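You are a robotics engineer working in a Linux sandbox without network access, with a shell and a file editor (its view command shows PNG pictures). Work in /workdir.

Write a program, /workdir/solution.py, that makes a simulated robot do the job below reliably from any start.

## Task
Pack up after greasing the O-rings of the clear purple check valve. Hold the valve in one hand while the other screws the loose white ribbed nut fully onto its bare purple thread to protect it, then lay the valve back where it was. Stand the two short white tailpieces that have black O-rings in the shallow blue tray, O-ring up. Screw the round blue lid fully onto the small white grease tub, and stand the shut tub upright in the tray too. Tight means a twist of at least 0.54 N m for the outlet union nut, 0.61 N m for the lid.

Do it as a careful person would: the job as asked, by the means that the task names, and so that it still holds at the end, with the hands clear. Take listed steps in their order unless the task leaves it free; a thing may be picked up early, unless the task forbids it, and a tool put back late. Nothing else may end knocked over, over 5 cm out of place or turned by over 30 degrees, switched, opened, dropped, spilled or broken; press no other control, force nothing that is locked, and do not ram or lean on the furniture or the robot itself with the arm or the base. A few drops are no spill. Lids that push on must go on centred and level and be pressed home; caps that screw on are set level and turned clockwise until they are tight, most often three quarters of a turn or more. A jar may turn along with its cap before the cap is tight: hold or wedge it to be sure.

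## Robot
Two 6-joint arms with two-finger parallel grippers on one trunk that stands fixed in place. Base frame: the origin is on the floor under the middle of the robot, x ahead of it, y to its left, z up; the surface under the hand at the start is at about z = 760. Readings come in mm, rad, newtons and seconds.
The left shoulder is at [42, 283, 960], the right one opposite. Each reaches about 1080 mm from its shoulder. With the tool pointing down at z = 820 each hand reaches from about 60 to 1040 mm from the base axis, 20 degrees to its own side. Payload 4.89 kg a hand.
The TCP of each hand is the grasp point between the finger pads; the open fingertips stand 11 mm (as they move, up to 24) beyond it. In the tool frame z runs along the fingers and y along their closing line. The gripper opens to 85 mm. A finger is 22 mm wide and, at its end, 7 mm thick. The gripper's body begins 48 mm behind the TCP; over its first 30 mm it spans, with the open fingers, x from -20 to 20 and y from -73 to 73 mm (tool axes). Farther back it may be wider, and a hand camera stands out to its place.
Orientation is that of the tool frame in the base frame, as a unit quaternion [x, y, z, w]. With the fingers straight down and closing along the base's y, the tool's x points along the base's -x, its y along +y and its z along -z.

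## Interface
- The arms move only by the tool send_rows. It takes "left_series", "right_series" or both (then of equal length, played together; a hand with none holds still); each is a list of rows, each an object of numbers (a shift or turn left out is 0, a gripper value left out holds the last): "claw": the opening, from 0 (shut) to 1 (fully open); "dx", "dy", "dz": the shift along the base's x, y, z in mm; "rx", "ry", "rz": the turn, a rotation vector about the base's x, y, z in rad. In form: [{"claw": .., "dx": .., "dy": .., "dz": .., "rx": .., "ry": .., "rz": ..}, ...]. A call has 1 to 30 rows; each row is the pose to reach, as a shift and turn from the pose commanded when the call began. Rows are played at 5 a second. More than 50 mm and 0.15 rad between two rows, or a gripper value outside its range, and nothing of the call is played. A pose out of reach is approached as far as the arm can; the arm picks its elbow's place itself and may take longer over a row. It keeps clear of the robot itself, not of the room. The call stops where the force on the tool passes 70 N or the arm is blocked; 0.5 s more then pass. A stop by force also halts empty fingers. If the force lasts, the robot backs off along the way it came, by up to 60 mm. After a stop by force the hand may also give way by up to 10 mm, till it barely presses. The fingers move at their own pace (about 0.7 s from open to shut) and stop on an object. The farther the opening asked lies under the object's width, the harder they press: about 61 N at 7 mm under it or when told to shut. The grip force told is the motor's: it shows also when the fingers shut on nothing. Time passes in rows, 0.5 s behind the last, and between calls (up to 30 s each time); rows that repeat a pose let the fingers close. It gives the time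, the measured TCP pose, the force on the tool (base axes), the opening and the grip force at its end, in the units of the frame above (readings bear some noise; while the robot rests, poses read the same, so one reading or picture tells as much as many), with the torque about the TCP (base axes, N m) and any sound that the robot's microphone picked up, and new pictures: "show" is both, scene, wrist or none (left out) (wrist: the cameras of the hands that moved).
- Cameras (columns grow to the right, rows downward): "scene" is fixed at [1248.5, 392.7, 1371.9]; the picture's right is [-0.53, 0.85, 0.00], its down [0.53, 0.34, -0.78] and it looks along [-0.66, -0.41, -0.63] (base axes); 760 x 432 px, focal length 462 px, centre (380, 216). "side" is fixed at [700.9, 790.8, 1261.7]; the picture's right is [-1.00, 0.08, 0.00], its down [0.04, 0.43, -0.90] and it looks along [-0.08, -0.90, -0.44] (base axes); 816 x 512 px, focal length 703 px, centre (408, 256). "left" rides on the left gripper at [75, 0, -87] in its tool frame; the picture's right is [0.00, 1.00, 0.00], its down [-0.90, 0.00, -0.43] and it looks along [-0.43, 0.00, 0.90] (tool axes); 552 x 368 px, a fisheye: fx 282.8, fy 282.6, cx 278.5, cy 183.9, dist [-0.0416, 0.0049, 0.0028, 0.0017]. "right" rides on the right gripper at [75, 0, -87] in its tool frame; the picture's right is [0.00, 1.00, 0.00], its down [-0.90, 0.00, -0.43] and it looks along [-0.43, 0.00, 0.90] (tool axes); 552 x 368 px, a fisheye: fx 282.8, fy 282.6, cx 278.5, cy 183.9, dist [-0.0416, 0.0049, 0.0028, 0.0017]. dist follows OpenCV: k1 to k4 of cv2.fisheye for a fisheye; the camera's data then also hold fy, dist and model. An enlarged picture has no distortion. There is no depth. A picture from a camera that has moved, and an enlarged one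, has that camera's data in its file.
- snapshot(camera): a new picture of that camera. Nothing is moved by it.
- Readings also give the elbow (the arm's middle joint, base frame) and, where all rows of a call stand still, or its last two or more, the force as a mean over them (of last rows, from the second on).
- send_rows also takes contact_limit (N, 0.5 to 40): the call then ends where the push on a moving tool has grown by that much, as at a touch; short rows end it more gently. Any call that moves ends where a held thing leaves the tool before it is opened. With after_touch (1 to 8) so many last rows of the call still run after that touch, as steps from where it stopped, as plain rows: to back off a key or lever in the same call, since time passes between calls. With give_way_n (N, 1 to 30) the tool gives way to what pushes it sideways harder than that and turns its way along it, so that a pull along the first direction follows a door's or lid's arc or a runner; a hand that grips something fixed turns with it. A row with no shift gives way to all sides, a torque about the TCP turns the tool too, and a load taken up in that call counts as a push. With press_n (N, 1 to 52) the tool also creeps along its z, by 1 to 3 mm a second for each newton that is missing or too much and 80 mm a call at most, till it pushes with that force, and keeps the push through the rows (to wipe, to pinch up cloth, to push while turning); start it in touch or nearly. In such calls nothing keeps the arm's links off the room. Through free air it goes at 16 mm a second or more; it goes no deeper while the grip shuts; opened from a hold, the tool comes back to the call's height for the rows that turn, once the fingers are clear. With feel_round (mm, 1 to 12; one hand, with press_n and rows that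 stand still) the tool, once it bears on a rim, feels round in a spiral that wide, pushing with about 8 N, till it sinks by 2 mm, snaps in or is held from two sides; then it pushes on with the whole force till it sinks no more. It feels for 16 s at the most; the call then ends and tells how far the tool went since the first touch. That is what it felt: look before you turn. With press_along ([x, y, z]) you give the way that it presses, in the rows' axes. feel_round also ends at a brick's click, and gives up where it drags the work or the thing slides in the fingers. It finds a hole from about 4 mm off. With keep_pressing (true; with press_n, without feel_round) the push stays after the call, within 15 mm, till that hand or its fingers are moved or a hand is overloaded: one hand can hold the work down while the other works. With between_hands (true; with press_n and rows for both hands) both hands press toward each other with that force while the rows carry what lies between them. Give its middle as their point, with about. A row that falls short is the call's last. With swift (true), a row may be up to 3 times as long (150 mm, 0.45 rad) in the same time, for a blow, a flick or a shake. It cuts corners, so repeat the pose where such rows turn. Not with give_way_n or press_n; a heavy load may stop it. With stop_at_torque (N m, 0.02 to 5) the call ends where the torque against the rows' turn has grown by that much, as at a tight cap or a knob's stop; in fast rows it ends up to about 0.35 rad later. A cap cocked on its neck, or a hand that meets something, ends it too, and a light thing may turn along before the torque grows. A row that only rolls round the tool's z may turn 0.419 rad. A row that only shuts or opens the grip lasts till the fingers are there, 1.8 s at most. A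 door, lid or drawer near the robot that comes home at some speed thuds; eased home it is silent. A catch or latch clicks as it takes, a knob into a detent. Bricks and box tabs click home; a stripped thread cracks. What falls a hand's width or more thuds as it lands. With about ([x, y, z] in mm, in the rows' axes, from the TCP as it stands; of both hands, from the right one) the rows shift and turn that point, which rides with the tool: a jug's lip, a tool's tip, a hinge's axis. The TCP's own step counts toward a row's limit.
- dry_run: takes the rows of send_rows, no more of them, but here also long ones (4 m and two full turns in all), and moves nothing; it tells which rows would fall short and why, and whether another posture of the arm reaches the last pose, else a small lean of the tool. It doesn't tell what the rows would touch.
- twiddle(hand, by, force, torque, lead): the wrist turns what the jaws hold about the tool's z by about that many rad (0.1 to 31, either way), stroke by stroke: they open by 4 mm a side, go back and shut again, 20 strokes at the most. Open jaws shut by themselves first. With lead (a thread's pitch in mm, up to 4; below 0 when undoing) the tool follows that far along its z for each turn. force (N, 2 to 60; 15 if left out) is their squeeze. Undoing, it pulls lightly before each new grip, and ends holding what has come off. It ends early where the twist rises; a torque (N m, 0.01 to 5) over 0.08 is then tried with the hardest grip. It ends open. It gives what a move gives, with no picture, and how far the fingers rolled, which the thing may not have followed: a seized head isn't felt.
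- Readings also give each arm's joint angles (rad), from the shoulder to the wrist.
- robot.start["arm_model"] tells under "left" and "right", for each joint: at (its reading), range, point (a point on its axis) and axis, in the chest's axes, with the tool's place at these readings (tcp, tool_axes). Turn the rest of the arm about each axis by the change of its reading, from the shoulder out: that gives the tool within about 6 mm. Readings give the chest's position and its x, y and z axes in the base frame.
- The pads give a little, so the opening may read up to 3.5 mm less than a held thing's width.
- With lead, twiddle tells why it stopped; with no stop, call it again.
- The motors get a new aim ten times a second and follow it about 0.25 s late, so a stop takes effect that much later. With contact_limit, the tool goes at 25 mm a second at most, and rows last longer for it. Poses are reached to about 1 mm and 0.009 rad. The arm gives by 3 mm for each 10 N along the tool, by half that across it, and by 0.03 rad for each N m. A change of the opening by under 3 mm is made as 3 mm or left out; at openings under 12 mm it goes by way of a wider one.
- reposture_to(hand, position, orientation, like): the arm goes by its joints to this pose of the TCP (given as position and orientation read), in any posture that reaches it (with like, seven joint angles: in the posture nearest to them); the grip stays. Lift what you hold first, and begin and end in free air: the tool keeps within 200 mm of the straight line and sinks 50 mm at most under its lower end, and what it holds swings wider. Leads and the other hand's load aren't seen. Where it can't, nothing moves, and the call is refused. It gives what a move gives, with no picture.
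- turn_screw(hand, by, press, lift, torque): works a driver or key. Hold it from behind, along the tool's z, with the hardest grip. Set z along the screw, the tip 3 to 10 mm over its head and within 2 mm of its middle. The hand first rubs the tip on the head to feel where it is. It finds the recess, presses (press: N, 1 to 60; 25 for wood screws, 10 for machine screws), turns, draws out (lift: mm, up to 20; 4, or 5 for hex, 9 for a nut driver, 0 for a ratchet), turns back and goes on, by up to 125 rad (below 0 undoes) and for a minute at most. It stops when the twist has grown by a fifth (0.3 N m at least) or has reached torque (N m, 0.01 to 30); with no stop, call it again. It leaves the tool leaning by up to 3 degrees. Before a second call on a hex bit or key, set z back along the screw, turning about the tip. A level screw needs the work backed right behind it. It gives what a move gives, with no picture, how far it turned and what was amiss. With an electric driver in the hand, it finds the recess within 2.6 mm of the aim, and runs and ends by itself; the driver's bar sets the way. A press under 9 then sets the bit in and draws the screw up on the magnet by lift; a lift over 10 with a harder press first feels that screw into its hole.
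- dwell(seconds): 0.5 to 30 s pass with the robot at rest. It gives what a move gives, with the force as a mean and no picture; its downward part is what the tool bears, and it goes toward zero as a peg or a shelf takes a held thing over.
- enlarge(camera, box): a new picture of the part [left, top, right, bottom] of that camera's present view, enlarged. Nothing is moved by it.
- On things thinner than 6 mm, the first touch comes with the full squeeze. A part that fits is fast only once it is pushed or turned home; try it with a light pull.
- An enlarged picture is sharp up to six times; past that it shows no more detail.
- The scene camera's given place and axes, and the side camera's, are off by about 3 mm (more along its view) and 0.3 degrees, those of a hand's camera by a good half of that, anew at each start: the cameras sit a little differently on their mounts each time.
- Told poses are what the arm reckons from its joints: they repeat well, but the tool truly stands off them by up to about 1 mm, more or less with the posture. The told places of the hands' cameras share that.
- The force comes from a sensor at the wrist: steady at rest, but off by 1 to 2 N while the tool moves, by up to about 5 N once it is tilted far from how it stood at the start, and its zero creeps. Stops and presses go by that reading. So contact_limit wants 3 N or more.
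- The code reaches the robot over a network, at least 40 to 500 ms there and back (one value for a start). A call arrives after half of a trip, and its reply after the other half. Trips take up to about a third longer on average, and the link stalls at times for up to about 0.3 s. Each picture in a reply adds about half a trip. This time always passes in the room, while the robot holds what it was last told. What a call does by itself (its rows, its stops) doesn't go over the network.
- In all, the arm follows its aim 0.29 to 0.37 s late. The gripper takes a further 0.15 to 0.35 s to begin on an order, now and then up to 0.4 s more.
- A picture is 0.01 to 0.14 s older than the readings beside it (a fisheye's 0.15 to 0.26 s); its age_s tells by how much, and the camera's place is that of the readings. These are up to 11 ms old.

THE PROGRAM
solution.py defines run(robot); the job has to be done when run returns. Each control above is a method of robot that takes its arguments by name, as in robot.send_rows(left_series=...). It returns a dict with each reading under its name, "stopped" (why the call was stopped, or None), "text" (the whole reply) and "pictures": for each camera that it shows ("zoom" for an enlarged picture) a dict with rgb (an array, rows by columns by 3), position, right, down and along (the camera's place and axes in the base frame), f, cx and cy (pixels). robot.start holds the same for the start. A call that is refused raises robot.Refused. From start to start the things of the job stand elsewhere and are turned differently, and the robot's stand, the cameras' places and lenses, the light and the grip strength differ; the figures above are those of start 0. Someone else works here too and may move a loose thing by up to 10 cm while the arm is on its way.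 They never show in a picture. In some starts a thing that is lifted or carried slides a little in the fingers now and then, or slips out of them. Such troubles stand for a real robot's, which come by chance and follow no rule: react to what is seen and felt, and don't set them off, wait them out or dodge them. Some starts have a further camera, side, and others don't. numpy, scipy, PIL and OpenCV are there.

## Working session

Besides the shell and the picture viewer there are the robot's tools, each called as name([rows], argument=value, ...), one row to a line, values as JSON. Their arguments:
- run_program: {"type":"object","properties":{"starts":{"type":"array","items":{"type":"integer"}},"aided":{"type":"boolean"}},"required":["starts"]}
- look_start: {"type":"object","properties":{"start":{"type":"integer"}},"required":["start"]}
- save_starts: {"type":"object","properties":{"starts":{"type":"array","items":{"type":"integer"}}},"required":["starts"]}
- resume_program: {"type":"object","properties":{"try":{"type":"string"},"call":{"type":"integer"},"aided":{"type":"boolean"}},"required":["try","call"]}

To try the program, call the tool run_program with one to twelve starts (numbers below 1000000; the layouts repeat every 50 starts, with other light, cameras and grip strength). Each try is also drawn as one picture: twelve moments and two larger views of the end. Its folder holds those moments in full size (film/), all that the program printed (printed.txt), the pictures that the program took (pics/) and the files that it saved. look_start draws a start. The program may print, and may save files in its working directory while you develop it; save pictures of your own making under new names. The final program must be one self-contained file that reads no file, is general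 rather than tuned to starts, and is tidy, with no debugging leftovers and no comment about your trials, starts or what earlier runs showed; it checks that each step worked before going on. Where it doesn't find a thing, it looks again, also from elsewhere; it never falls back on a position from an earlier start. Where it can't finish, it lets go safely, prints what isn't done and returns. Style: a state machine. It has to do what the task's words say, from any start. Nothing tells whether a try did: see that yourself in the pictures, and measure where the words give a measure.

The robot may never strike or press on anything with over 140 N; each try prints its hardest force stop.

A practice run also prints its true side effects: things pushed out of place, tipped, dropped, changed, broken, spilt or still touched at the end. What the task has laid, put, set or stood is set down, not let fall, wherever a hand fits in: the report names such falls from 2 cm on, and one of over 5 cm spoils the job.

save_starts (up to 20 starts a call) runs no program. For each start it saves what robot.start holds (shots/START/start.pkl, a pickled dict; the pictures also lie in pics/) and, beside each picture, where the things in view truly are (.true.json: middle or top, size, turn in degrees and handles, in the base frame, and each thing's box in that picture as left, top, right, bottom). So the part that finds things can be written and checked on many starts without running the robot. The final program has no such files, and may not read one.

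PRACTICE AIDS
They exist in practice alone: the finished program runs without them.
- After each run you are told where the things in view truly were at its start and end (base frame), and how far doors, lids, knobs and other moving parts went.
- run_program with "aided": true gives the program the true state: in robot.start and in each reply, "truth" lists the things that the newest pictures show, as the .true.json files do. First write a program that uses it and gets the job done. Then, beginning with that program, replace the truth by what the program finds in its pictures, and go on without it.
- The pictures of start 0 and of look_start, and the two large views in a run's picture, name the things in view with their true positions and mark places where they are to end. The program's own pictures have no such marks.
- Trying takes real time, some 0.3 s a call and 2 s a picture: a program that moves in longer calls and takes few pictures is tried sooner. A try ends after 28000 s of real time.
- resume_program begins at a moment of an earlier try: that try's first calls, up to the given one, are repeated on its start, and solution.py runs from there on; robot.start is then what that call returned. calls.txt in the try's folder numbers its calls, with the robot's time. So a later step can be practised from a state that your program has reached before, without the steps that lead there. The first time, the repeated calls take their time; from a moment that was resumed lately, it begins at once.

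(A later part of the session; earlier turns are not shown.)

View /workdir/runs/020_start872/film.png

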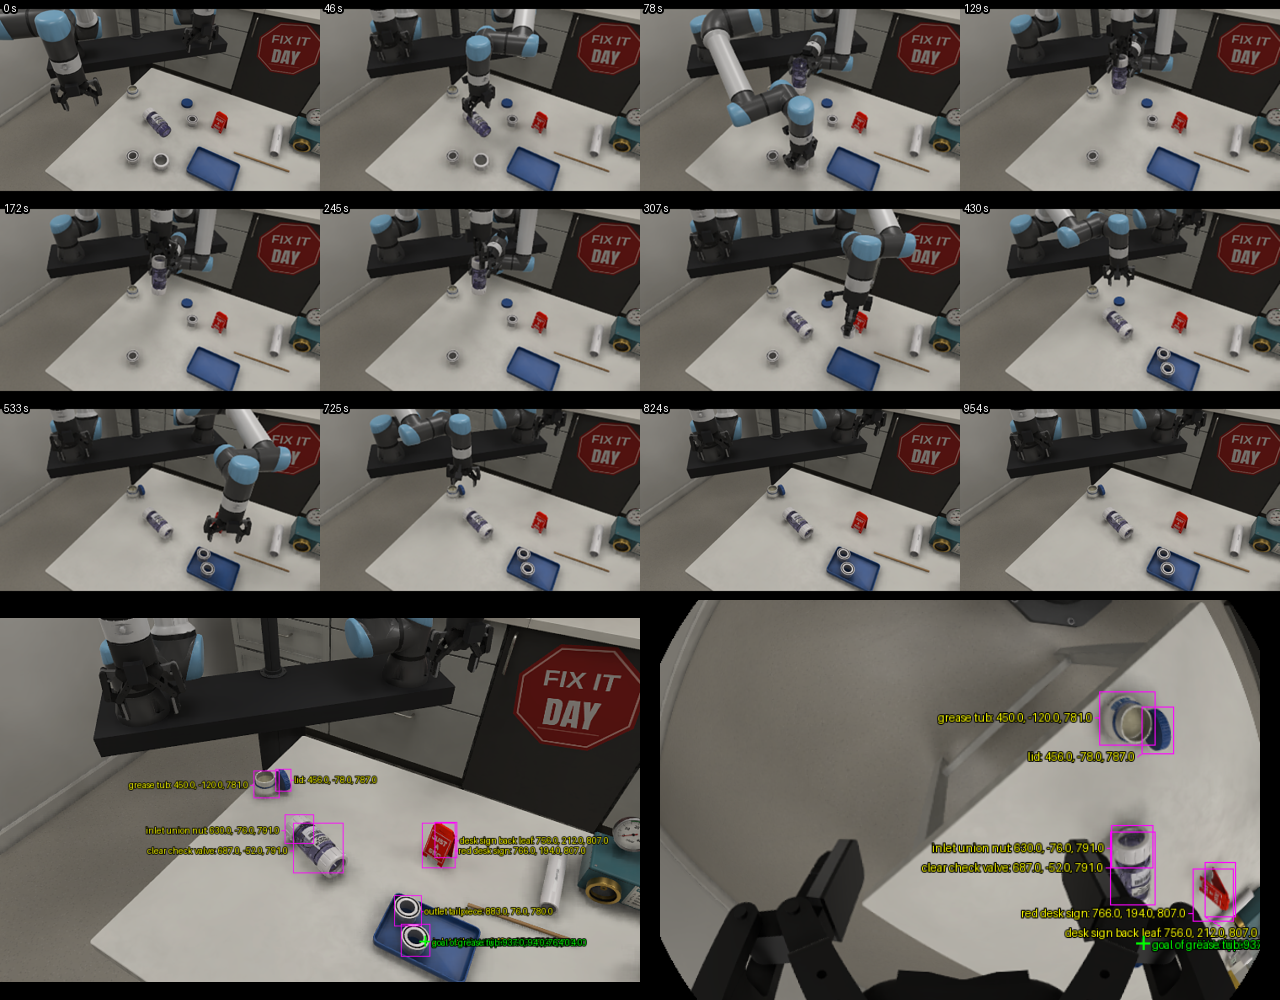

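```bash
cd /workdir; cat src/g_rescue.py; grep -n "" runs/020_start872/log.txt | tail -90 | cut -c1-220
```

```text
# ---------------------------------------------------------------- things that have been dropped

# How a part is taken when it is upside down, measured from its top.
UPTURNED = {"nut": PARTS["nut"], "lid": PARTS["lid"],
            "tailpiece": PARTS["tailpiece"]._replace(width=42.0, pinch=24.0, tips=11.0),
            "tub": PARTS["tub"]._replace(width=64.0, pinch=37.0, tips=25.0)}
# The height of its axis and the axis's slope when it lies on its side.
LYING = {"nut": (30.3, 0.0), "lid": (27.0, 0.0), "tailpiece": (23.0, 0.13), "tub": (30.0, -0.14)}
# Leans of the tool for a quarter turn, and whether its camera is then on top.
QUARTER_LEANS = (np.radians(50), True), (np.radians(40), False)


def busy_map(views):
    """For each cell of the bench, how rich in edges the views agree it is."""
    points = grid(BENCH, 4.0, 20.0)
    maps = []
    for view in views:
        edges = sum(np.hypot(*np.gradient(view.layers[layer])) for layer in ("light", "blue"))
        view.layers["busy"] = cv2.GaussianBlur(np.minimum(edges, 0.08), (0, 0), 2.0)
        plane = view.sample("busy", view.project(points))
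        maps.append(cv2.blur(np.nan_to_num(plane - np.nanpercentile(plane, 25), nan=0.08), (7, 7)))
    return points, np.sort(maps, axis=0)[1].astype(np.float32)


def resting_poses(kind, place, yaws):
    """Ways in which a part may have come to rest about the place, each with the play that it has."""
    height, (lying, slope) = PARTS[kind].height, LYING[kind]
    reach = 25.0 if kind == "tub" else 15.0
    for spot in grid(around(place + 5.0, reach), 10.0, place[2] - TABLE).reshape(-1, 3):
        yield standing(spot), [8, 8, 2, 0, 0, 0]
        yield standing(spot + height * Z, -Z), [8, 8, 2, 0, 0, 0]
        for yaw in yaws:
            axis = unit(heading(yaw) + slope * Z)
            yield standing(spot + lying * Z - height / 2 * axis, axis), [8, 8, 2, 0.03, 0.03, 0.25]
        for yaw in yaws[::2]:
            axis = unit(0.45 * heading(yaw) + Z)
            yield standing(spot + (height / 2 + 9) * Z - height / 2 * axis, axis), [8, 8, 5, 0.15, 0.15, 0]


def measure_any_way(views, kind, place, yaws):
    """Fit a part that stands, is upside down, or lies with its top toward one of the yaws.

    The best rough fits are refined in each view by itself, which takes up that view's camera error.
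    """
    outline, fits = "whole " + kind, []
    rough = [fit(views, outline, pose, play, reach=9.0, close=1.5) for pose, play in resting_poses(kind, place, yaws)]
    for start in sorted(rough, key=lambda found: -found.hits * found.support)[:12]:
        fine = [fit([view], outline, start.pose, [2, 2, 2, 0, 0, 0], reach=3.0) for view in views]
        poses, supports, hits = zip(*fine)
        middle = np.mean([pose.at for pose in poses], axis=0)
        fits.append(Fit(Pose(middle, start.pose.axes), np.mean(supports), sum(hits)))
    return max(fits, key=lambda found: found.hits * found.support)


class Rescue:
    """Finds a thing that is gone from its place, and stands it up again if it has toppled."""

    def __init__(self, bench):
        self.bench = bench
        self.background = None      # the busy map of the bench without its small parts

    def survey(self, views):
        bench = self.bench
        points, busy = busy_map(views)
        for thing in bench.things:
            if thing.kind not in LYING:
                thing.lost_at = None
        bench.survey(views)
        if self.background is None:
            self.background = cv2.dilate(busy, np.ones((3, 3), np.uint8))
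            for thing in bench.things:
                if thing.pose and thing not in (bench.valve, bench.tray):
                    self.background[np.linalg.norm(points - thing.middle, axis=2) < 50] = 0
        news = (busy - self.background) * on_table(points)
        for thing in bench.things:
            if thing.lost_at is not None and thing.kind in LYING:
                any(self.examine(thing, place) for place in self.suspects(thing, views, points, news))
        hand = bench.carrying()
        if hand and hand.load is bench.lid and not bench.tub.pose:
            self.look_under_lid(hand)
        bench.forget_clutter()

    def look_under_lid(self, hand):
        """See whether the tub has come up along with its lid."""
        bench, view = self.bench, hand.look(hand.held.at, 55)
        lid = measure_held(view, "lid top", hand.held, hand.pose.axes).pose
        foot = lid.shifted(-(LID_SEAT + 1.5) * lid.z)
        found = fit([view], "tub foot", foot, [0.7, 0.7, 2, 0.02, 0.02, 0], reach=3.0)
        if found.support > 0.45:
            bench.lid.fitted, bench.tub.kind = True, "tub"
            hand.hold(bench.tub, found.pose)

    def suspects(self, thing, views, points, news):
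        """Places where the lost thing may be, the likeliest first."""
        bench = self.bench
        news = cv2.GaussianBlur(news, (0, 0), 4.0)
        peaks = (news == cv2.dilate(news, np.ones((11, 11), np.uint8))) & (news > 0.008)
        places = [(votes, pose.at) for votes, pose in poll(views, thing.kind) if votes > 0.9]
        places += [(80 * news[i, j], points[i, j]) for i, j in zip(*np.nonzero(peaks))]
        places += [(0.5, thing.lost_at)]
        chosen = []
        for _, place in sorted(places, key=lambda p: apart(p[1], thing.lost_at) / 150 - p[0]):
            if (on_table(place) and tilt_needed(bench.nearest_hand(place), place) < 1.0
                    and not bench.occupied(place, thing) and all(apart(place, other) > 20 for other in chosen)):
                chosen.append(bench.floor(place))
        return chosen[:4]

    def examine(self, thing, place, yaws=ALL_ROUND[::2]):
        """Look at the place from three sides; tells whether the thing is there."""
        bench = self.bench
        hand = bench.nearest_hand(place)
        bench.park(bench.other(hand))
        views = []
        for yaw in (-2.1, 0.0, 2.1):
            bench.look_down(hand, place + 20 * Z, 110.0, yaw)
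            views.append(hand.look(place + 20 * Z, 65.0))
        found = measure_any_way(views, thing.kind, place, yaws)
        if found.support > 0.55:
            thing.pose, thing.lost_at = found.pose, None
            if not thing.upset:
                thing.pose = standing(bench.floor(found.pose.at))
        return found.support > 0.55

    def grasps(self, thing):
        """How to take the toppled thing: its measures, the grasps that can turn it, and those that only move it."""
        pose, part = thing.pose, thing.part
        if pose.z[2] > 0.6:
            return part, [pinch_pose(part, pose, swing(Z, pose.z) @ aim(yaw)) for yaw in ALL_ROUND], []
        if pose.z[2] < -0.6:
            part, foot = UPTURNED[thing.kind], standing(self.bench.floor(pose.at))
            return (part, [pinch_pose(part, foot, aim(yaw, *lean)) for yaw in ALL_ROUND for lean in QUARTER_LEANS],
                    [pinch_pose(part, foot, aim(yaw)) for yaw in ALL_ROUND])
        yaw, pinch = bearing(-pose.z), pose.place(part.pinch * Z)
        steep = [aim(yaw, tilt, tilt > 0) for tilt in np.radians([-35, -20, -1, 1, 20])]
        return (part, [pinch_pose(part, pose, aim(yaw, *lean)) for lean in QUARTER_LEANS],
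                [Pose(pinch - (tip_length(part.width) - 10) * axes[:, 2], axes) for axes in steep])

    def quarter_turn(self, thing):
        """Turn the thing a quarter of a turn toward upright, or else move it to where that can be done."""
        bench = self.bench
        part, turning, moving = self.grasps(thing)
        for hand in bench.hands:
            bench.park(hand)
        plans = []
        for hand in bench.hands:
            for poses, turns in ((turning, True), (moving, False)):
                cost, grasp = best_pose(hand, poses, part.width + 16, bench.obstacles(hand, [thing]))
                plans.append((cost + (0 if turns else 25), grasp, hand, turns))
        _, grasp, hand, turns = min(plans, key=lambda plan: plan[0])
        if grasp is None:
            raise Mishap(f"no hand reaches the toppled {thing.name}")
        bench.travel(hand, grasp.shifted(-45 * grasp.z), opening=part.width + 16, settle=2)
        if hand.feel(grasp) or not hand.grasp(thing, part.width):
            hand.fingers(part.width + 16)
            thing.lose(thing.middle)
            raise Mishap(f"the toppled {thing.name} could not be picked up")
        hand.move(hand.pose.shifted(60 * Z), settle=0)
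        held, spot = hand.held, bench.free_spot(hand, hand.pose.at)
        if turns and held.z[2] > -0.7:
            target = bench.plan_put(hand, spot)
        else:
            axis = -heading(bearing(hand.pose.z)) if turns else held.z
            height = LYING[thing.kind][0] if axis[2] > -0.7 else thing.part.height / 2
            rest = Pose(spot + height * Z - thing.part.height / 2 * axis, swing(held.z, axis) @ held.axes)
            across = bearing(spot - hand.base) + np.pi / 2 - bearing(axis)
            target = bench.best_put(hand, [rest.turned(rot(Z * (across + turn)), spot)
                                           for turn in np.radians([-20, 0, 20, 160, 180, 200])])
        bench.set_down(hand, target)
        place, yaws = bench.floor(thing.middle), bearing(thing.pose.z) + np.radians([0, -20, 20])
        thing.lose(place)
        if not self.examine(thing, place, yaws):
            raise Mishap(f"the {thing.name} did not stay where it was put")
583: - examine ['lid', ''] #294
584: - park ['left'] #294
585:   #295 t=798.9 R n=30  p=[1012.7, -392.7, 880.3] F=[0.4, 0.0, 1.0] T=[-0.03, 0.07, 0.01] o=85.0 g=0.0 j6=1.695 
586:   #296 t=800.7 R n=4  p=[1015.4, -385.5, 880.9] F=[0.2, 0.5, 0.8] T=[-0.1, 0.05, -0.02] o=85.0 g=0.1 j6=1.953 
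587:   #297 enlarge {'camera': 'right', 'box': [192, 75, 366, 248]}
588:   #298 t=806.1 R n=19  p=[1015.3, -385.5, 880.5] F=[0.7, -0.1, 0.2] T=[-0.03, 0.07, 0.02] o=85.0 g=0.0 j6=-0.143 
589:   #299 enlarge {'camera': 'right', 'box': [192, 74, 366, 247]}
590:   #300 t=811.4 R n=19  p=[1015.2, -385.7, 880.6] F=[0.6, 0.5, 0.4] T=[-0.11, 0.07, -0.02] o=85.0 g=0.0 j6=-2.246 
591:   #301 enlarge {'camera': 'right', 'box': [192, 74, 365, 248]}
592:   ANY lid place [1060.0, -384.0, 760.0] -> mid [1050.6, -373.8, 786.4] z [0.99, -0.1, 0.03] support 0.17 hits 66 cpu 6.9 TRUE [456.0, -78.0, 787.0] yaw 17.0 tilt 90
593:     -> [('lid', None, None, None)]
594:     SURVEY valve capped valve [687.8, -51.2, 790.5] [0.93, 0.37, -0.0] TRUE [687.0, -52.0, 791.0] yaw 112.0 tilt 90
595:     SURVEY first tailpiece tailpiece [942.8, 66.4, 764.0] [0.0, 0.0, 1.0] TRUE [943.0, 65.0, 780.0] yaw -47.0 tilt 0
596:     SURVEY second tailpiece tailpiece [882.3, 77.1, 764.0] [0.0, 0.0, 1.0] TRUE [883.0, 76.0, 780.0] yaw 35.0 tilt 0
597:     SURVEY lid lid None None None
598:     SURVEY tub open tub [452.0, -120.0, 760.0] [0.0, 0.0, 1.0] TRUE [450.0, -120.0, 781.0] yaw -57.0 tilt 0
599:     SURVEY tray tray [936.7, 95.3, 760.0] [0.0, 0.0, 1.0] TRUE [937.0, 94.0, 764.0] yaw 46.0 tilt None
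600:     clutter 443
601: - park ['left'] #301
602: - park ['right'] #301
603:   #302 t=823.4 R n=17  p=[470.3, -330.4, 1040.1] F=[0.2, -0.2, 0.1] T=[0.04, 0.02, -0.01] o=85.0 g=0.0 j6=-0.105 
604:   #303 snapshot {'camera': 'scene'}
605:   #304 snapshot {'camera': 'side'}
606:   #305 t=826.7 L n=6  p=[447.4, 125.8, 1030.1] F=[-0.4, 1.4, -2.2] T=[-0.19, -0.07, 0.0] o=85.0 g=0.0 j6=0.372 
607:   #306 snapshot {'camera': 'left'}
608:   #307 t=830.0 L n=9  p=[747.6, 205.7, 1029.6] F=[-1.1, 0.9, -2.0] T=[-0.12, -0.17, 0.03] o=85.0 g=0.1 j6=-0.183 
609:   #308 snapshot {'camera': 'left'}
610: - park ['left'] #308
611:   #309 t=833.1 L n=8  p=[469.7, 330.1, 1040.3] F=[-0.8, 0.5, -1.5] T=[-0.06, -0.14, 0.01] o=85.0 g=0.0 j6=-0.117 
612:   #310 t=835.7 R n=8  p=[447.4, -54.1, 1029.7] F=[-0.3, -0.5, 0.4] T=[0.06, -0.05, 0.0] o=85.0 g=0.0 j6=0.503 
613:   #311 snapshot {'camera': 'right'}
614:   #312 t=839.0 R n=9  p=[747.6, -135.0, 1030.0] F=[0.0, -0.2, 0.4] T=[0.02, 0.02, 0.01] o=85.0 g=0.0 j6=-0.091 
615:   #313 snapshot {'camera': 'right'}
616: - park ['right'] #313
617:   #314 t=842.3 R n=9  p=[469.2, -329.8, 1039.4] F=[-0.1, 0.6, -0.3] T=[-0.08, 0.0, 0.01] o=85.0 g=0.1 j6=-0.105 
618: - survey [''] #314
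619: - examine ['lid', ''] #314
620: - park ['right'] #314
621:   #315 t=850.8 L n=23  p=[890.5, 80.6, 891.8] F=[-1.0, 1.5, -1.6] T=[-0.21, -0.19, -0.02] o=85.0 g=0.0 j6=-2.255 
622:   #316 enlarge {'camera': 'left', 'box': [190, 73, 363, 246]}
623:   #317 t=856.1 L n=19  p=[890.9, 80.7, 891.7] F=[-1.5, 1.7, -1.4] T=[-0.26, -0.27, -0.01] o=85.0 g=0.1 j6=-0.152 
624:   #318 enlarge {'camera': 'left', 'box': [189, 73, 363, 247]}
625:   #319 t=861.5 L n=19  p=[890.7, 80.9, 891.6] F=[-1.4, 1.0, -1.4] T=[-0.15, -0.26, -0.01] o=85.0 g=0.1 j6=1.948 
626:   #320 enlarge {'camera': 'left', 'box': [191, 73, 365, 247]}
627:   ANY lid place [912.0, 72.0, 764.0] -> mid [928.4, 70.1, 766.5] z [0.0, 0.0, -1.0] support 0.28 hits 109 cpu 8.5 TRUE [456.0, -78.0, 787.0] yaw 17.0 tilt 90
628:     -> [('lid', None, None, None)]
629: - examine ['lid', ''] #320
630: - park ['left'] #320
631:   #321 t=874.5 L n=15  p=[469.7, 330.0, 1039.5] F=[-0.1, 0.1, -1.4] T=[0.01, -0.03, 0.0] o=85.0 g=0.0 j6=-0.115 
632:   #322 t=878.3 R n=14  p=[531.3, -74.2, 890.7] F=[0.3, -0.4, 0.3] T=[0.06, 0.05, 0.02] o=85.0 g=0.0 j6=1.866 
633:   #323 enlarge {'camera': 'right', 'box': [192, 75, 365, 248]}
634:   #324 t=883.6 R n=19  p=[531.7, -74.1, 889.4] F=[-0.5, -0.4, 0.6] T=[0.05, -0.08, 0.01] o=85.0 g=0.0 j6=-0.229 
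635:   #325 enlarge {'camera': 'right', 'box': [192, 73, 366, 247]}
636:   #326 t=888.9 R n=19  p=[531.8, -74.8, 890.3] F=[0.0, 0.0, 0.1] T=[0.0, 0.0, 0.01] o=85.0 g=0.1 j6=-2.335 
637:   #327 enlarge {'camera': 'right', 'box': [193, 74, 366, 248]}
638:   ANY lid place [531.3, -74.4, 760.0] -> mid [506.4, -62.2, 785.8] z [0.33, -0.94, 0.0] support 0.05 hits 21 cpu 1.7 TRUE [456.0, -78.0, 787.0] yaw 17.0 tilt 90
639:     -> [('lid', None, None, None)]
640: - examine ['lid', ''] #327
641: - park ['right'] #327
642:   #328 t=896.6 R n=22  p=[469.1, -330.1, 1040.4] F=[0.3, 0.4, 0.2] T=[-0.06, 0.05, 0.02] o=85.0 g=0.1 j6=-0.108 
643:   #329 t=902.2 L n=23  p=[899.3, 31.6, 891.8] F=[-1.5, 0.7, -1.2] T=[-0.1, -0.26, 0.02] o=85.0 g=0.0 j6=-2.25 
644:   #330 enlarge {'camera': 'left', 'box': [190, 73, 364, 247]}
645:   #331 t=907.6 L n=19  p=[899.0, 31.6, 891.7] F=[-1.1, 1.0, -1.0] T=[-0.14, -0.19, -0.01] o=85.0 g=0.2 j6=-0.147 
646:   #332 enlarge {'camera': 'left', 'box': [190, 73, 364, 247]}
647:   #333 t=912.9 L n=19  p=[899.3, 31.6, 891.5] F=[-1.5, 0.8, -1.9] T=[-0.14, -0.27, -0.01] o=85.0 g=0.0 j6=1.95 
648:   #334 enlarge {'camera': 'left', 'box': [190, 74, 364, 248]}
649:   ANY lid place [920.0, 22.0, 764.0] -> mid [900.6, 24.7, 788.5] z [0.75, 0.66, -0.0] support 0.32 hits 125 cpu 8.3 TRUE [456.0, -78.0, 787.0] yaw 17.0 tilt 90
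650:     -> [('lid', None, None, None)]
651: - examine ['lid', ''] #334
652: - park ['right'] #334
653:   #335 t=928.7 L n=30  p=[413.0, 13.8, 890.0] F=[-0.2, 0.4, -1.5] T=[-0.05, -0.03, -0.02] o=85.0 g=0.0 j6=-1.559 
654:   #336 t=931.7 L n=10  p=[284.5, 7.6, 890.3] F=[0.0, 0.4, -1.5] T=[-0.05, -0.02, -0.01] o=85.0 g=0.1 j6=-2.389 
655:   #337 enlarge {'camera': 'left', 'box': [190, 75, 363, 248]}
656:   #338 t=937.1 L n=19  p=[283.9, 7.9, 890.0] F=[-1.2, 0.4, -1.4] T=[-0.06, -0.18, 0.0] o=85.0 g=0.0 j6=-0.29 
657:   #339 enlarge {'camera': 'left', 'box': [190, 74, 364, 247]}
658:   #340 t=942.4 L n=19  p=[284.1, 7.8, 890.2] F=[-1.0, 0.8, -1.4] T=[-0.09, -0.15, -0.02] o=85.0 g=0.1 j6=1.812 
659:   #341 enlarge {'camera': 'left', 'box': [190, 73, 364, 247]}
660:   ANY lid place [284.0, 8.0, 760.0] -> mid [270.1, -7.2, 790.4] z [-0.7, -0.71, 0.1] support 0.19 hits 74 cpu 7.5 TRUE [456.0, -78.0, 787.0] yaw 17.0 tilt 90
661:     -> [('lid', None, None, None)]
662:     SURVEY valve capped valve [687.8, -51.2, 790.5] [0.93, 0.37, -0.0] TRUE [687.0, -52.0, 791.0] yaw 112.0 tilt 90
663:     SURVEY first tailpiece tailpiece [942.8, 66.4, 764.0] [0.0, 0.0, 1.0] TRUE [943.0, 65.0, 780.0] yaw -47.0 tilt 0
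664:     SURVEY second tailpiece tailpiece [882.3, 77.1, 764.0] [0.0, 0.0, 1.0] TRUE [883.0, 76.0, 780.0] yaw 35.0 tilt 0
665:     SURVEY lid lid None None None
666:     SURVEY tub open tub [452.0, -120.0, 760.0] [0.0, 0.0, 1.0] TRUE [450.0, -120.0, 781.0] yaw -57.0 tilt 0
667:     SURVEY tray tray [936.7, 95.3, 760.0] [0.0, 0.0, 1.0] TRUE [937.0, 94.0, 764.0] yaw 46.0 tilt None
668:     clutter 296
669:== give_up  #341
670: - park ['left'] #341
671:   #342 t=953.5 L n=10  p=[469.6, 330.3, 1039.5] F=[-0.8, 0.6, -2.0] T=[-0.08, -0.12, 0.01] o=85.0 g=0.0 j6=-0.106 
672: - park ['right'] #342
```

```bash
cd /workdir; cat src/f_bench.py
```

```text
# ---------------------------------------------------------------- finding and moving things

def poll(views, kind):
    """Places on the bench where the views see this kind of thing, as (votes, pose)."""
    hits = [(score, view.pixels_per_mm(pose.at), pose) for view in views for score, pose in spot(view, kind, BENCH)]
    places = []
    for _, _, pose in hits:
        near = [hit for hit in hits if apart(hit[2].at, pose.at) < 30]
        places.append((sum(hit[0] for hit in near), max(near, key=lambda hit: hit[0] * hit[1] ** 2)[2]))
    return places


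class Bench:
    """What is known about the bench, and the ways to look at, take and put down its things."""

    def __init__(self, robot):
        self.link = Link(robot)
        self.hands = Hand(self.link, "left"), Hand(self.link, "right")
        self.cameras = [name for name in ("scene", "side") if name in robot.start["pictures"]]
        self.valve, self.nut, self.tray = Thing("valve", "valve"), Thing("nut", "nut"), Thing("tray", "tray")
        self.tailpieces = Thing("first tailpiece", "tailpiece"), Thing("second tailpiece", "tailpiece")
        self.lid, self.tub = Thing("lid", "lid"), Thing("tub", "open tub")
        self.clutter = np.zeros((0, 4))
        self.blocked = []       # posts where a load did not come to rest

    @property
    def things(self):
        """The things of the job that are neither in a hand nor fitted to another."""
        things = self.valve, self.nut, *self.tailpieces, self.lid, self.tub, self.tray
        return [thing for thing in things if not thing.fitted and all(hand.load is not thing for hand in self.hands)]

    def other(self, hand):
        return self.hands[hand is self.hands[0]]

    def carrying(self):
        """A hand that has a load, if any; that with the valve comes last."""
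        loaded = [hand for hand in self.hands if hand.load]
        return min(loaded, key=lambda hand: hand.load is self.valve, default=None)

    def nearest_hand(self, point):
        """Of the empty hands, the one whose shoulder is nearest."""
        return min(self.hands, key=lambda hand: (bool(hand.load), apart(hand.base, point)))

    def posts(self, without=()):
        """All that stands on the bench."""
        posts = [post for thing in self.things if thing.pose and thing not in without for post in thing.posts()]
        return np.vstack([self.clutter, *posts])

    def in_tray(self, point):
        return bool(self.tray.pose and np.all(np.abs(self.tray.pose.inverse().place(point)[:2]) < TRAY_INSIDE - 12))

    def stowed(self, thing):
        """Whether it stands in the tray."""
        return (thing in self.things and thing is not self.tray and bool(thing.pose)
                and not thing.upset and self.in_tray(thing.pose.at))

    def floor(self, point):
        return level(point, TRAY_FLOOR if self.in_tray(point) else 0.0)

    def occupied(self, point, thing):
        """Whether another thing is known to be there."""
        others = [other for other in self.things if other.pose and other not in (thing, self.tray)]
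        posts = [post for other in others for post in other.posts()]
        return thing is not self.tray and any(apart(point, post) < post[2] + 5 for post in posts)

    # ---- looking

    def tour(self, attempt):
        """Views of the whole bench, from other places at each attempt."""
        sway = 45.0 * min(attempt, 1) * heading(2.4 * attempt)
        for hand in self.hands:
            self.park(hand)
        views = [View(self.link.picture(name)) for name in self.cameras]
        for hand in self.hands:
            for x, y, yaw in ((420.0, 90.0, 0.0), (720.0, 170.0, -0.3)):
                self.travel(hand, hand.reachable(Pose(level([x, hand.side * y], 270.0) + sway, aim(hand.side * yaw))))
                views.append(hand.look())
            self.park(hand)
        return views

    def survey(self, views):
        """Find the things in the views, and what else stands in the way.

        What was measured before is kept if it is still there. Lost things are left to a closer search.
        """
        known = {thing: thing.pose for thing in self.things
                 if thing.lost_at is None and not thing.upset and not self.stowed(thing)}
        places = [(*place, kind) for kind in sorted({thing.kind for thing in known}) for place in poll(views, kind)]
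        for thing in known:
            thing.pose = None
        for votes, pose, kind in sorted(places, key=lambda place: -place[0]):
            shifts = {thing: apart(last.at, pose.at) if last else 150.0
                      for thing, last in known.items() if thing.kind == kind and not thing.pose}
            thing = min(shifts, key=shifts.get, default=None)
            if thing and votes > 0.9 and not self.occupied(pose.at, thing):
                thing.pose = known[thing] if shifts[thing] < 20 else pose
        for thing, last in known.items():
            if last and not thing.pose:
                thing.lose(last.at)
        self.clutter = find_clutter(views)
        self.forget_clutter()

    def forget_clutter(self):
        """Drop the clutter that is only a thing of the job."""
        clutter = self.clutter
        posts = np.vstack([post for thing in self.things if thing.pose for post in thing.posts()] + [np.zeros(4)])
        beside = np.min(np.linalg.norm(clutter[:, None, :2] - posts[:, :2], axis=2) - posts[:, 2], axis=1)
        self.clutter = clutter[(beside > 18) & ~np.array([self.in_tray(post[:3]) for post in clutter], bool)]

    def guesses(self, hand, thing):
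        """Where the thing was last seen, and then where it may have been moved to."""
        last = thing.pose
        yield last
        area = around(last.at, 130 + thing.part.sight)
        for name in (hand.name, *self.cameras):
            view = hand.look() if name == hand.name else View(self.link.picture(name))
            yield from (pose for _, pose in spot(view, thing.kind, area)[:3] if not self.occupied(pose.at, thing))

    def locate(self, hand, thing):
        """Measure the thing with the hand's camera; returns how far it is from where it was thought to be."""
        last = thing.pose
        for guess in self.guesses(hand, thing):
            if thing is self.valve:
                way = guess.z if thing.kind == "valve" else guess.z * np.sign(guess.z @ thing.home.z)
                guess = standing(level(guess.at, thing.part.pinch), heading(bearing(way)))
            elif thing is not self.tray:
                guess = standing(self.floor(guess.at))
            view = hand.look(guess.at + thing.part.pinch / 2 * Z, thing.part.sight)
            pose, support, _ = measure(view, thing.kind, guess)
            if thing.kind == "capped valve" and measure(view, "valve", guess).support > max(support + 0.05, 0.65):
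                self.nut.fitted = False
                self.nut.lose(guess.at)
                raise Mishap("the nut is not on the valve")
            if support > thing.part.support:
                if thing not in (self.valve, self.tray):
                    hand.camera_error = hand.camera_error + 0.7 * (pose.at[2] - guess.at[2]) * Z @ hand.pose.axes
                thing.pose = pose.shifted(Z * (guess.at[2] - pose.at[2]))
                return apart(last.at, pose.at) + 60 * angle(last.z, pose.z)
        thing.lose(last.at)
        raise Mishap(f"the {thing.name} is not where it was")

    def locate_tray(self, hand):
        """Measure the tray; what stands in it has gone along if it was moved. Returns its change of pose."""
        last, goods = self.tray.pose, [thing for thing in self.things if self.stowed(thing)]
        moved = self.locate(hand, self.tray)
        if self.tray.pose.axes[:, 0] @ last.axes[:, 0] < 0:
            self.tray.pose = self.tray.pose.turned(rot(np.pi * Z), self.tray.pose.at)
        change = self.tray.pose * last.inverse()
        for thing in goods if moved > 15 else ():
            thing.pose = standing(change.place(thing.pose.at))
        return change

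    # ---- moving

    def safe_height(self, hand, target):
        """How high the TCP has to be on the way to the target."""
        start, posts = hand.pose.at, self.posts()
        way = (target.at - start)[:2]
        shares = np.clip((posts[:, :2] - start[:2]) @ way / (way @ way + 1e-9), 0, 1)
        near = np.linalg.norm(start[:2] + shares[:, None] * way - posts[:, :2], axis=1) < posts[:, 2] + 100
        hang = max(24.0, hand.load.part.pinch + 15 if hand.load else 0.0)
        return np.max(posts[near, 3], initial=TABLE + 20) + hang + 20

    def travel(self, hand, target, **options):
        """Draw back to a safe height if need be, cross over, and come down to the target."""
        height = self.safe_height(hand, target)
        ends = [hand.reachable(raised(pose, height)) for pose in (hand.pose, target) if pose.at[2] < height - 3]
        hand.move(*ends, target, **options)

    def park(self, hand):
        home = Pose(np.array([470.0, hand.side * 330.0, TABLE + 280.0]), aim(0.0))
        if np.linalg.norm(hand.pose.at - home.at) > 10:
            self.travel(hand, home, opening=None if hand.load else FULL_OPENING, settle=0)

    def look_down(self, hand, point, distance, yaw=0.0):
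        """Aim the hand's camera at the point, from as nearly above it as the arm reaches.

        yaw: the side that the camera stands on, 0 for the robot's.
        """
        outward = bearing(point - hand.base)
        for tilt in TILTS:
            axes = rot(Z * outward) @ rot(-Y * tilt) @ aim(yaw)
            pose = Pose(point - distance * axes[:, 2], axes)
            if hand.arm.solve(pose.shifted(20 * heading(outward))) is not None:
                return self.travel(hand, pose, opening=None if hand.load else FULL_OPENING, settle=2)
        raise Mishap(f"the {hand.name} hand cannot look at {point.round()}")

    def obstacles(self, hand, without=()):
        """The things on the bench, and the other arm with its load."""
        other = self.other(hand)
        balls = hand_balls(other, other.pose, other.joints, other.opening)
        arm = np.c_[balls[:, :2], balls[:, 3] + 25, balls[:, 2] + balls[:, 3] + 60]
        return np.vstack([self.posts(without), arm])

    def grasps(self, hand, thing, tilt):
        """Tool poses that take the thing, leaning by the tilt."""
        if thing is not self.valve:
            return pinch_poses(hand, thing.part, thing.pose, tilt)
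        return [pinch_pose(thing.part, standing(level(thing.pose.place(VALVE_PINCH * Z))), aim(bearing(thing.pose.z)))]

    def plan_grasp(self, hand, thing, tilt):
        """The best pose to take the thing from, as (cost, pose)."""
        return best_pose(hand, self.grasps(hand, thing, tilt), thing.part.width + 16, self.obstacles(hand, [thing]))

    def take(self, hand, thing, tilt=0.0):
        """Look at the thing from above and again from close by, and pick it up."""
        part = thing.part
        rise = (part.height - part.tips + 14) * Z
        if not self.other(hand).load:
            self.park(self.other(hand))
        for _ in range(5):
            target, planned_for = self.plan_grasp(hand, thing, tilt)[1], thing.pose
            if target is None:
                raise Mishap(f"the {hand.name} hand cannot reach the {thing.name}")
            self.travel(hand, raised(target.shifted(rise), TABLE + 125), opening=part.width + 16, settle=2)
            if self.locate(hand, thing) > 8:
                continue
            hand.move(carried(target, planned_for, thing.pose).shifted(rise), settle=2)
            if self.locate(hand, thing) > 4:
                continue
            target = carried(target, planned_for, thing.pose)
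            if not hand.feel(target) and hand.grasp(thing, part.width):
                thing.home = thing.home or thing.pose
                hand.move(hand.pose.shifted(rise), settle=0)
                return
            hand.fingers(part.width + 16)
            hand.move(hand.pose.shifted(rise), settle=0)
        raise Mishap(f"the {thing.name} could not be picked up")

    def plan_put(self, hand, foot):
        """The best tool pose that stands the load on that spot."""
        upright = Pose(foot, swing(hand.held.z, Z) @ hand.held.axes)
        return self.best_put(hand, [upright.turned(rot(Z * yaw), foot) for yaw in np.radians(np.arange(0, 360, 10))])

    def best_put(self, hand, places):
        """The best tool pose that has the load at one of these poses."""
        poses = [place * hand.grip.inverse() for place in places]
        target = best_pose(hand, poses, hand.opening + 11, self.obstacles(hand))[1]
        if target is None:
            raise Mishap(f"the {hand.name} hand cannot reach the place for the {hand.load.name}")
        return target

    def set_down(self, hand, target):
        """Lower the load till it rests, let go of it and draw back."""
        thing = hand.load
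        self.travel(hand, target.shifted(55 * Z), settle=0)
        touched = hand.feel(target.shifted(5 * Z), limit=4.0) or hand.feel(target.shifted(-22 * Z), 1.5, limit=4.0)
        if not touched or hand.pose.at[2] > target.at[2] + (22 if thing is self.valve else 13):
            self.blocked.append((*target.at[:2], 30.0, TABLE))
            hand.move(target.shifted(55 * Z))
            raise Mishap(f"the {thing.name} did not come to rest where it should")
        hand.let_go()
        hand.move(hand.pose.shifted((thing.part.height - thing.part.tips + 14) * Z), settle=0)
        hand.move(hand.reachable(raised(hand.pose, TABLE + 125)), settle=2)

    def free_spot(self, hand, wish):
        """A free spot of the table near the wish, where the hand is handy."""
        reach = np.clip(apart(wish, hand.base), 560.0, 720.0)
        kept_free = valve_posts(self.valve.home) if self.valve.home else []
        posts = np.vstack([self.obstacles(hand), *self.blocked, *kept_free])
        return free_spots(hand.base + reach * heading(bearing(wish - hand.base)), posts)[0]

    def put_aside(self, hand):
        """Stand the load on the table, and see that it stands."""
        thing, foot = hand.load, self.free_spot(hand, hand.pose.at)
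        self.travel(hand, self.plan_put(hand, foot).shifted(55 * Z), settle=2)
        hand.check_grip()
        self.set_down(hand, self.plan_put(hand, foot))
        self.locate(hand, thing)

    def abandon(self, hand):
        """Lower the load however it sits in the fingers, and let go. The valve goes to its old place."""
        if hand.load is self.valve:
            low = Pose(level(self.valve.home.at, 12.0), aim(bearing(self.valve.home.z)))
        else:
            low = Pose(self.free_spot(hand, np.array([600.0, 0.0, TABLE])) + 12.0 * Z, aim(0.0))
        self.travel(hand, low.shifted(130 * Z))
        hand.feel(low, 3.0)
        hand.let_go()
        hand.move(hand.pose.shifted(70 * Z))

    def bring_near(self, hand, thing):
        """Move a thing that is hard to get at, or in the way, to a free spot."""
        self.take(hand, thing, min(TILTS, key=lambda tilt: self.plan_grasp(hand, thing, tilt)[0] + 5 * tilt))
        self.put_aside(hand)
        self.park(hand)

    def holding_pose(self, holder, hand, wish):
        """A level pose for the holder, near the wish, that both arms reach and that clears the bench."""
        posts = self.posts()
        for spot in free_spots(wish, posts):
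            pose = Pose(level(spot, HOLD_HEIGHT), aim(-0.6 * holder.side, np.pi / 2))
            joints = [holder.arm.solve(pose.shifted(-back * pose.z)) for back in (0.0, STAND_OFF + 15)]
            above = hand.arm.solve(Pose(pose.at + [60.0, 60.0 * holder.side, 135.0], aim(0.0)))
            reached = all(solution is not None for solution in (*joints, above))
            if reached and clearance(hand_balls(holder, pose, joints[0], 60.0), posts) > 10:
                return pose
        raise Mishap("there is no room for the two hands to work together")
```

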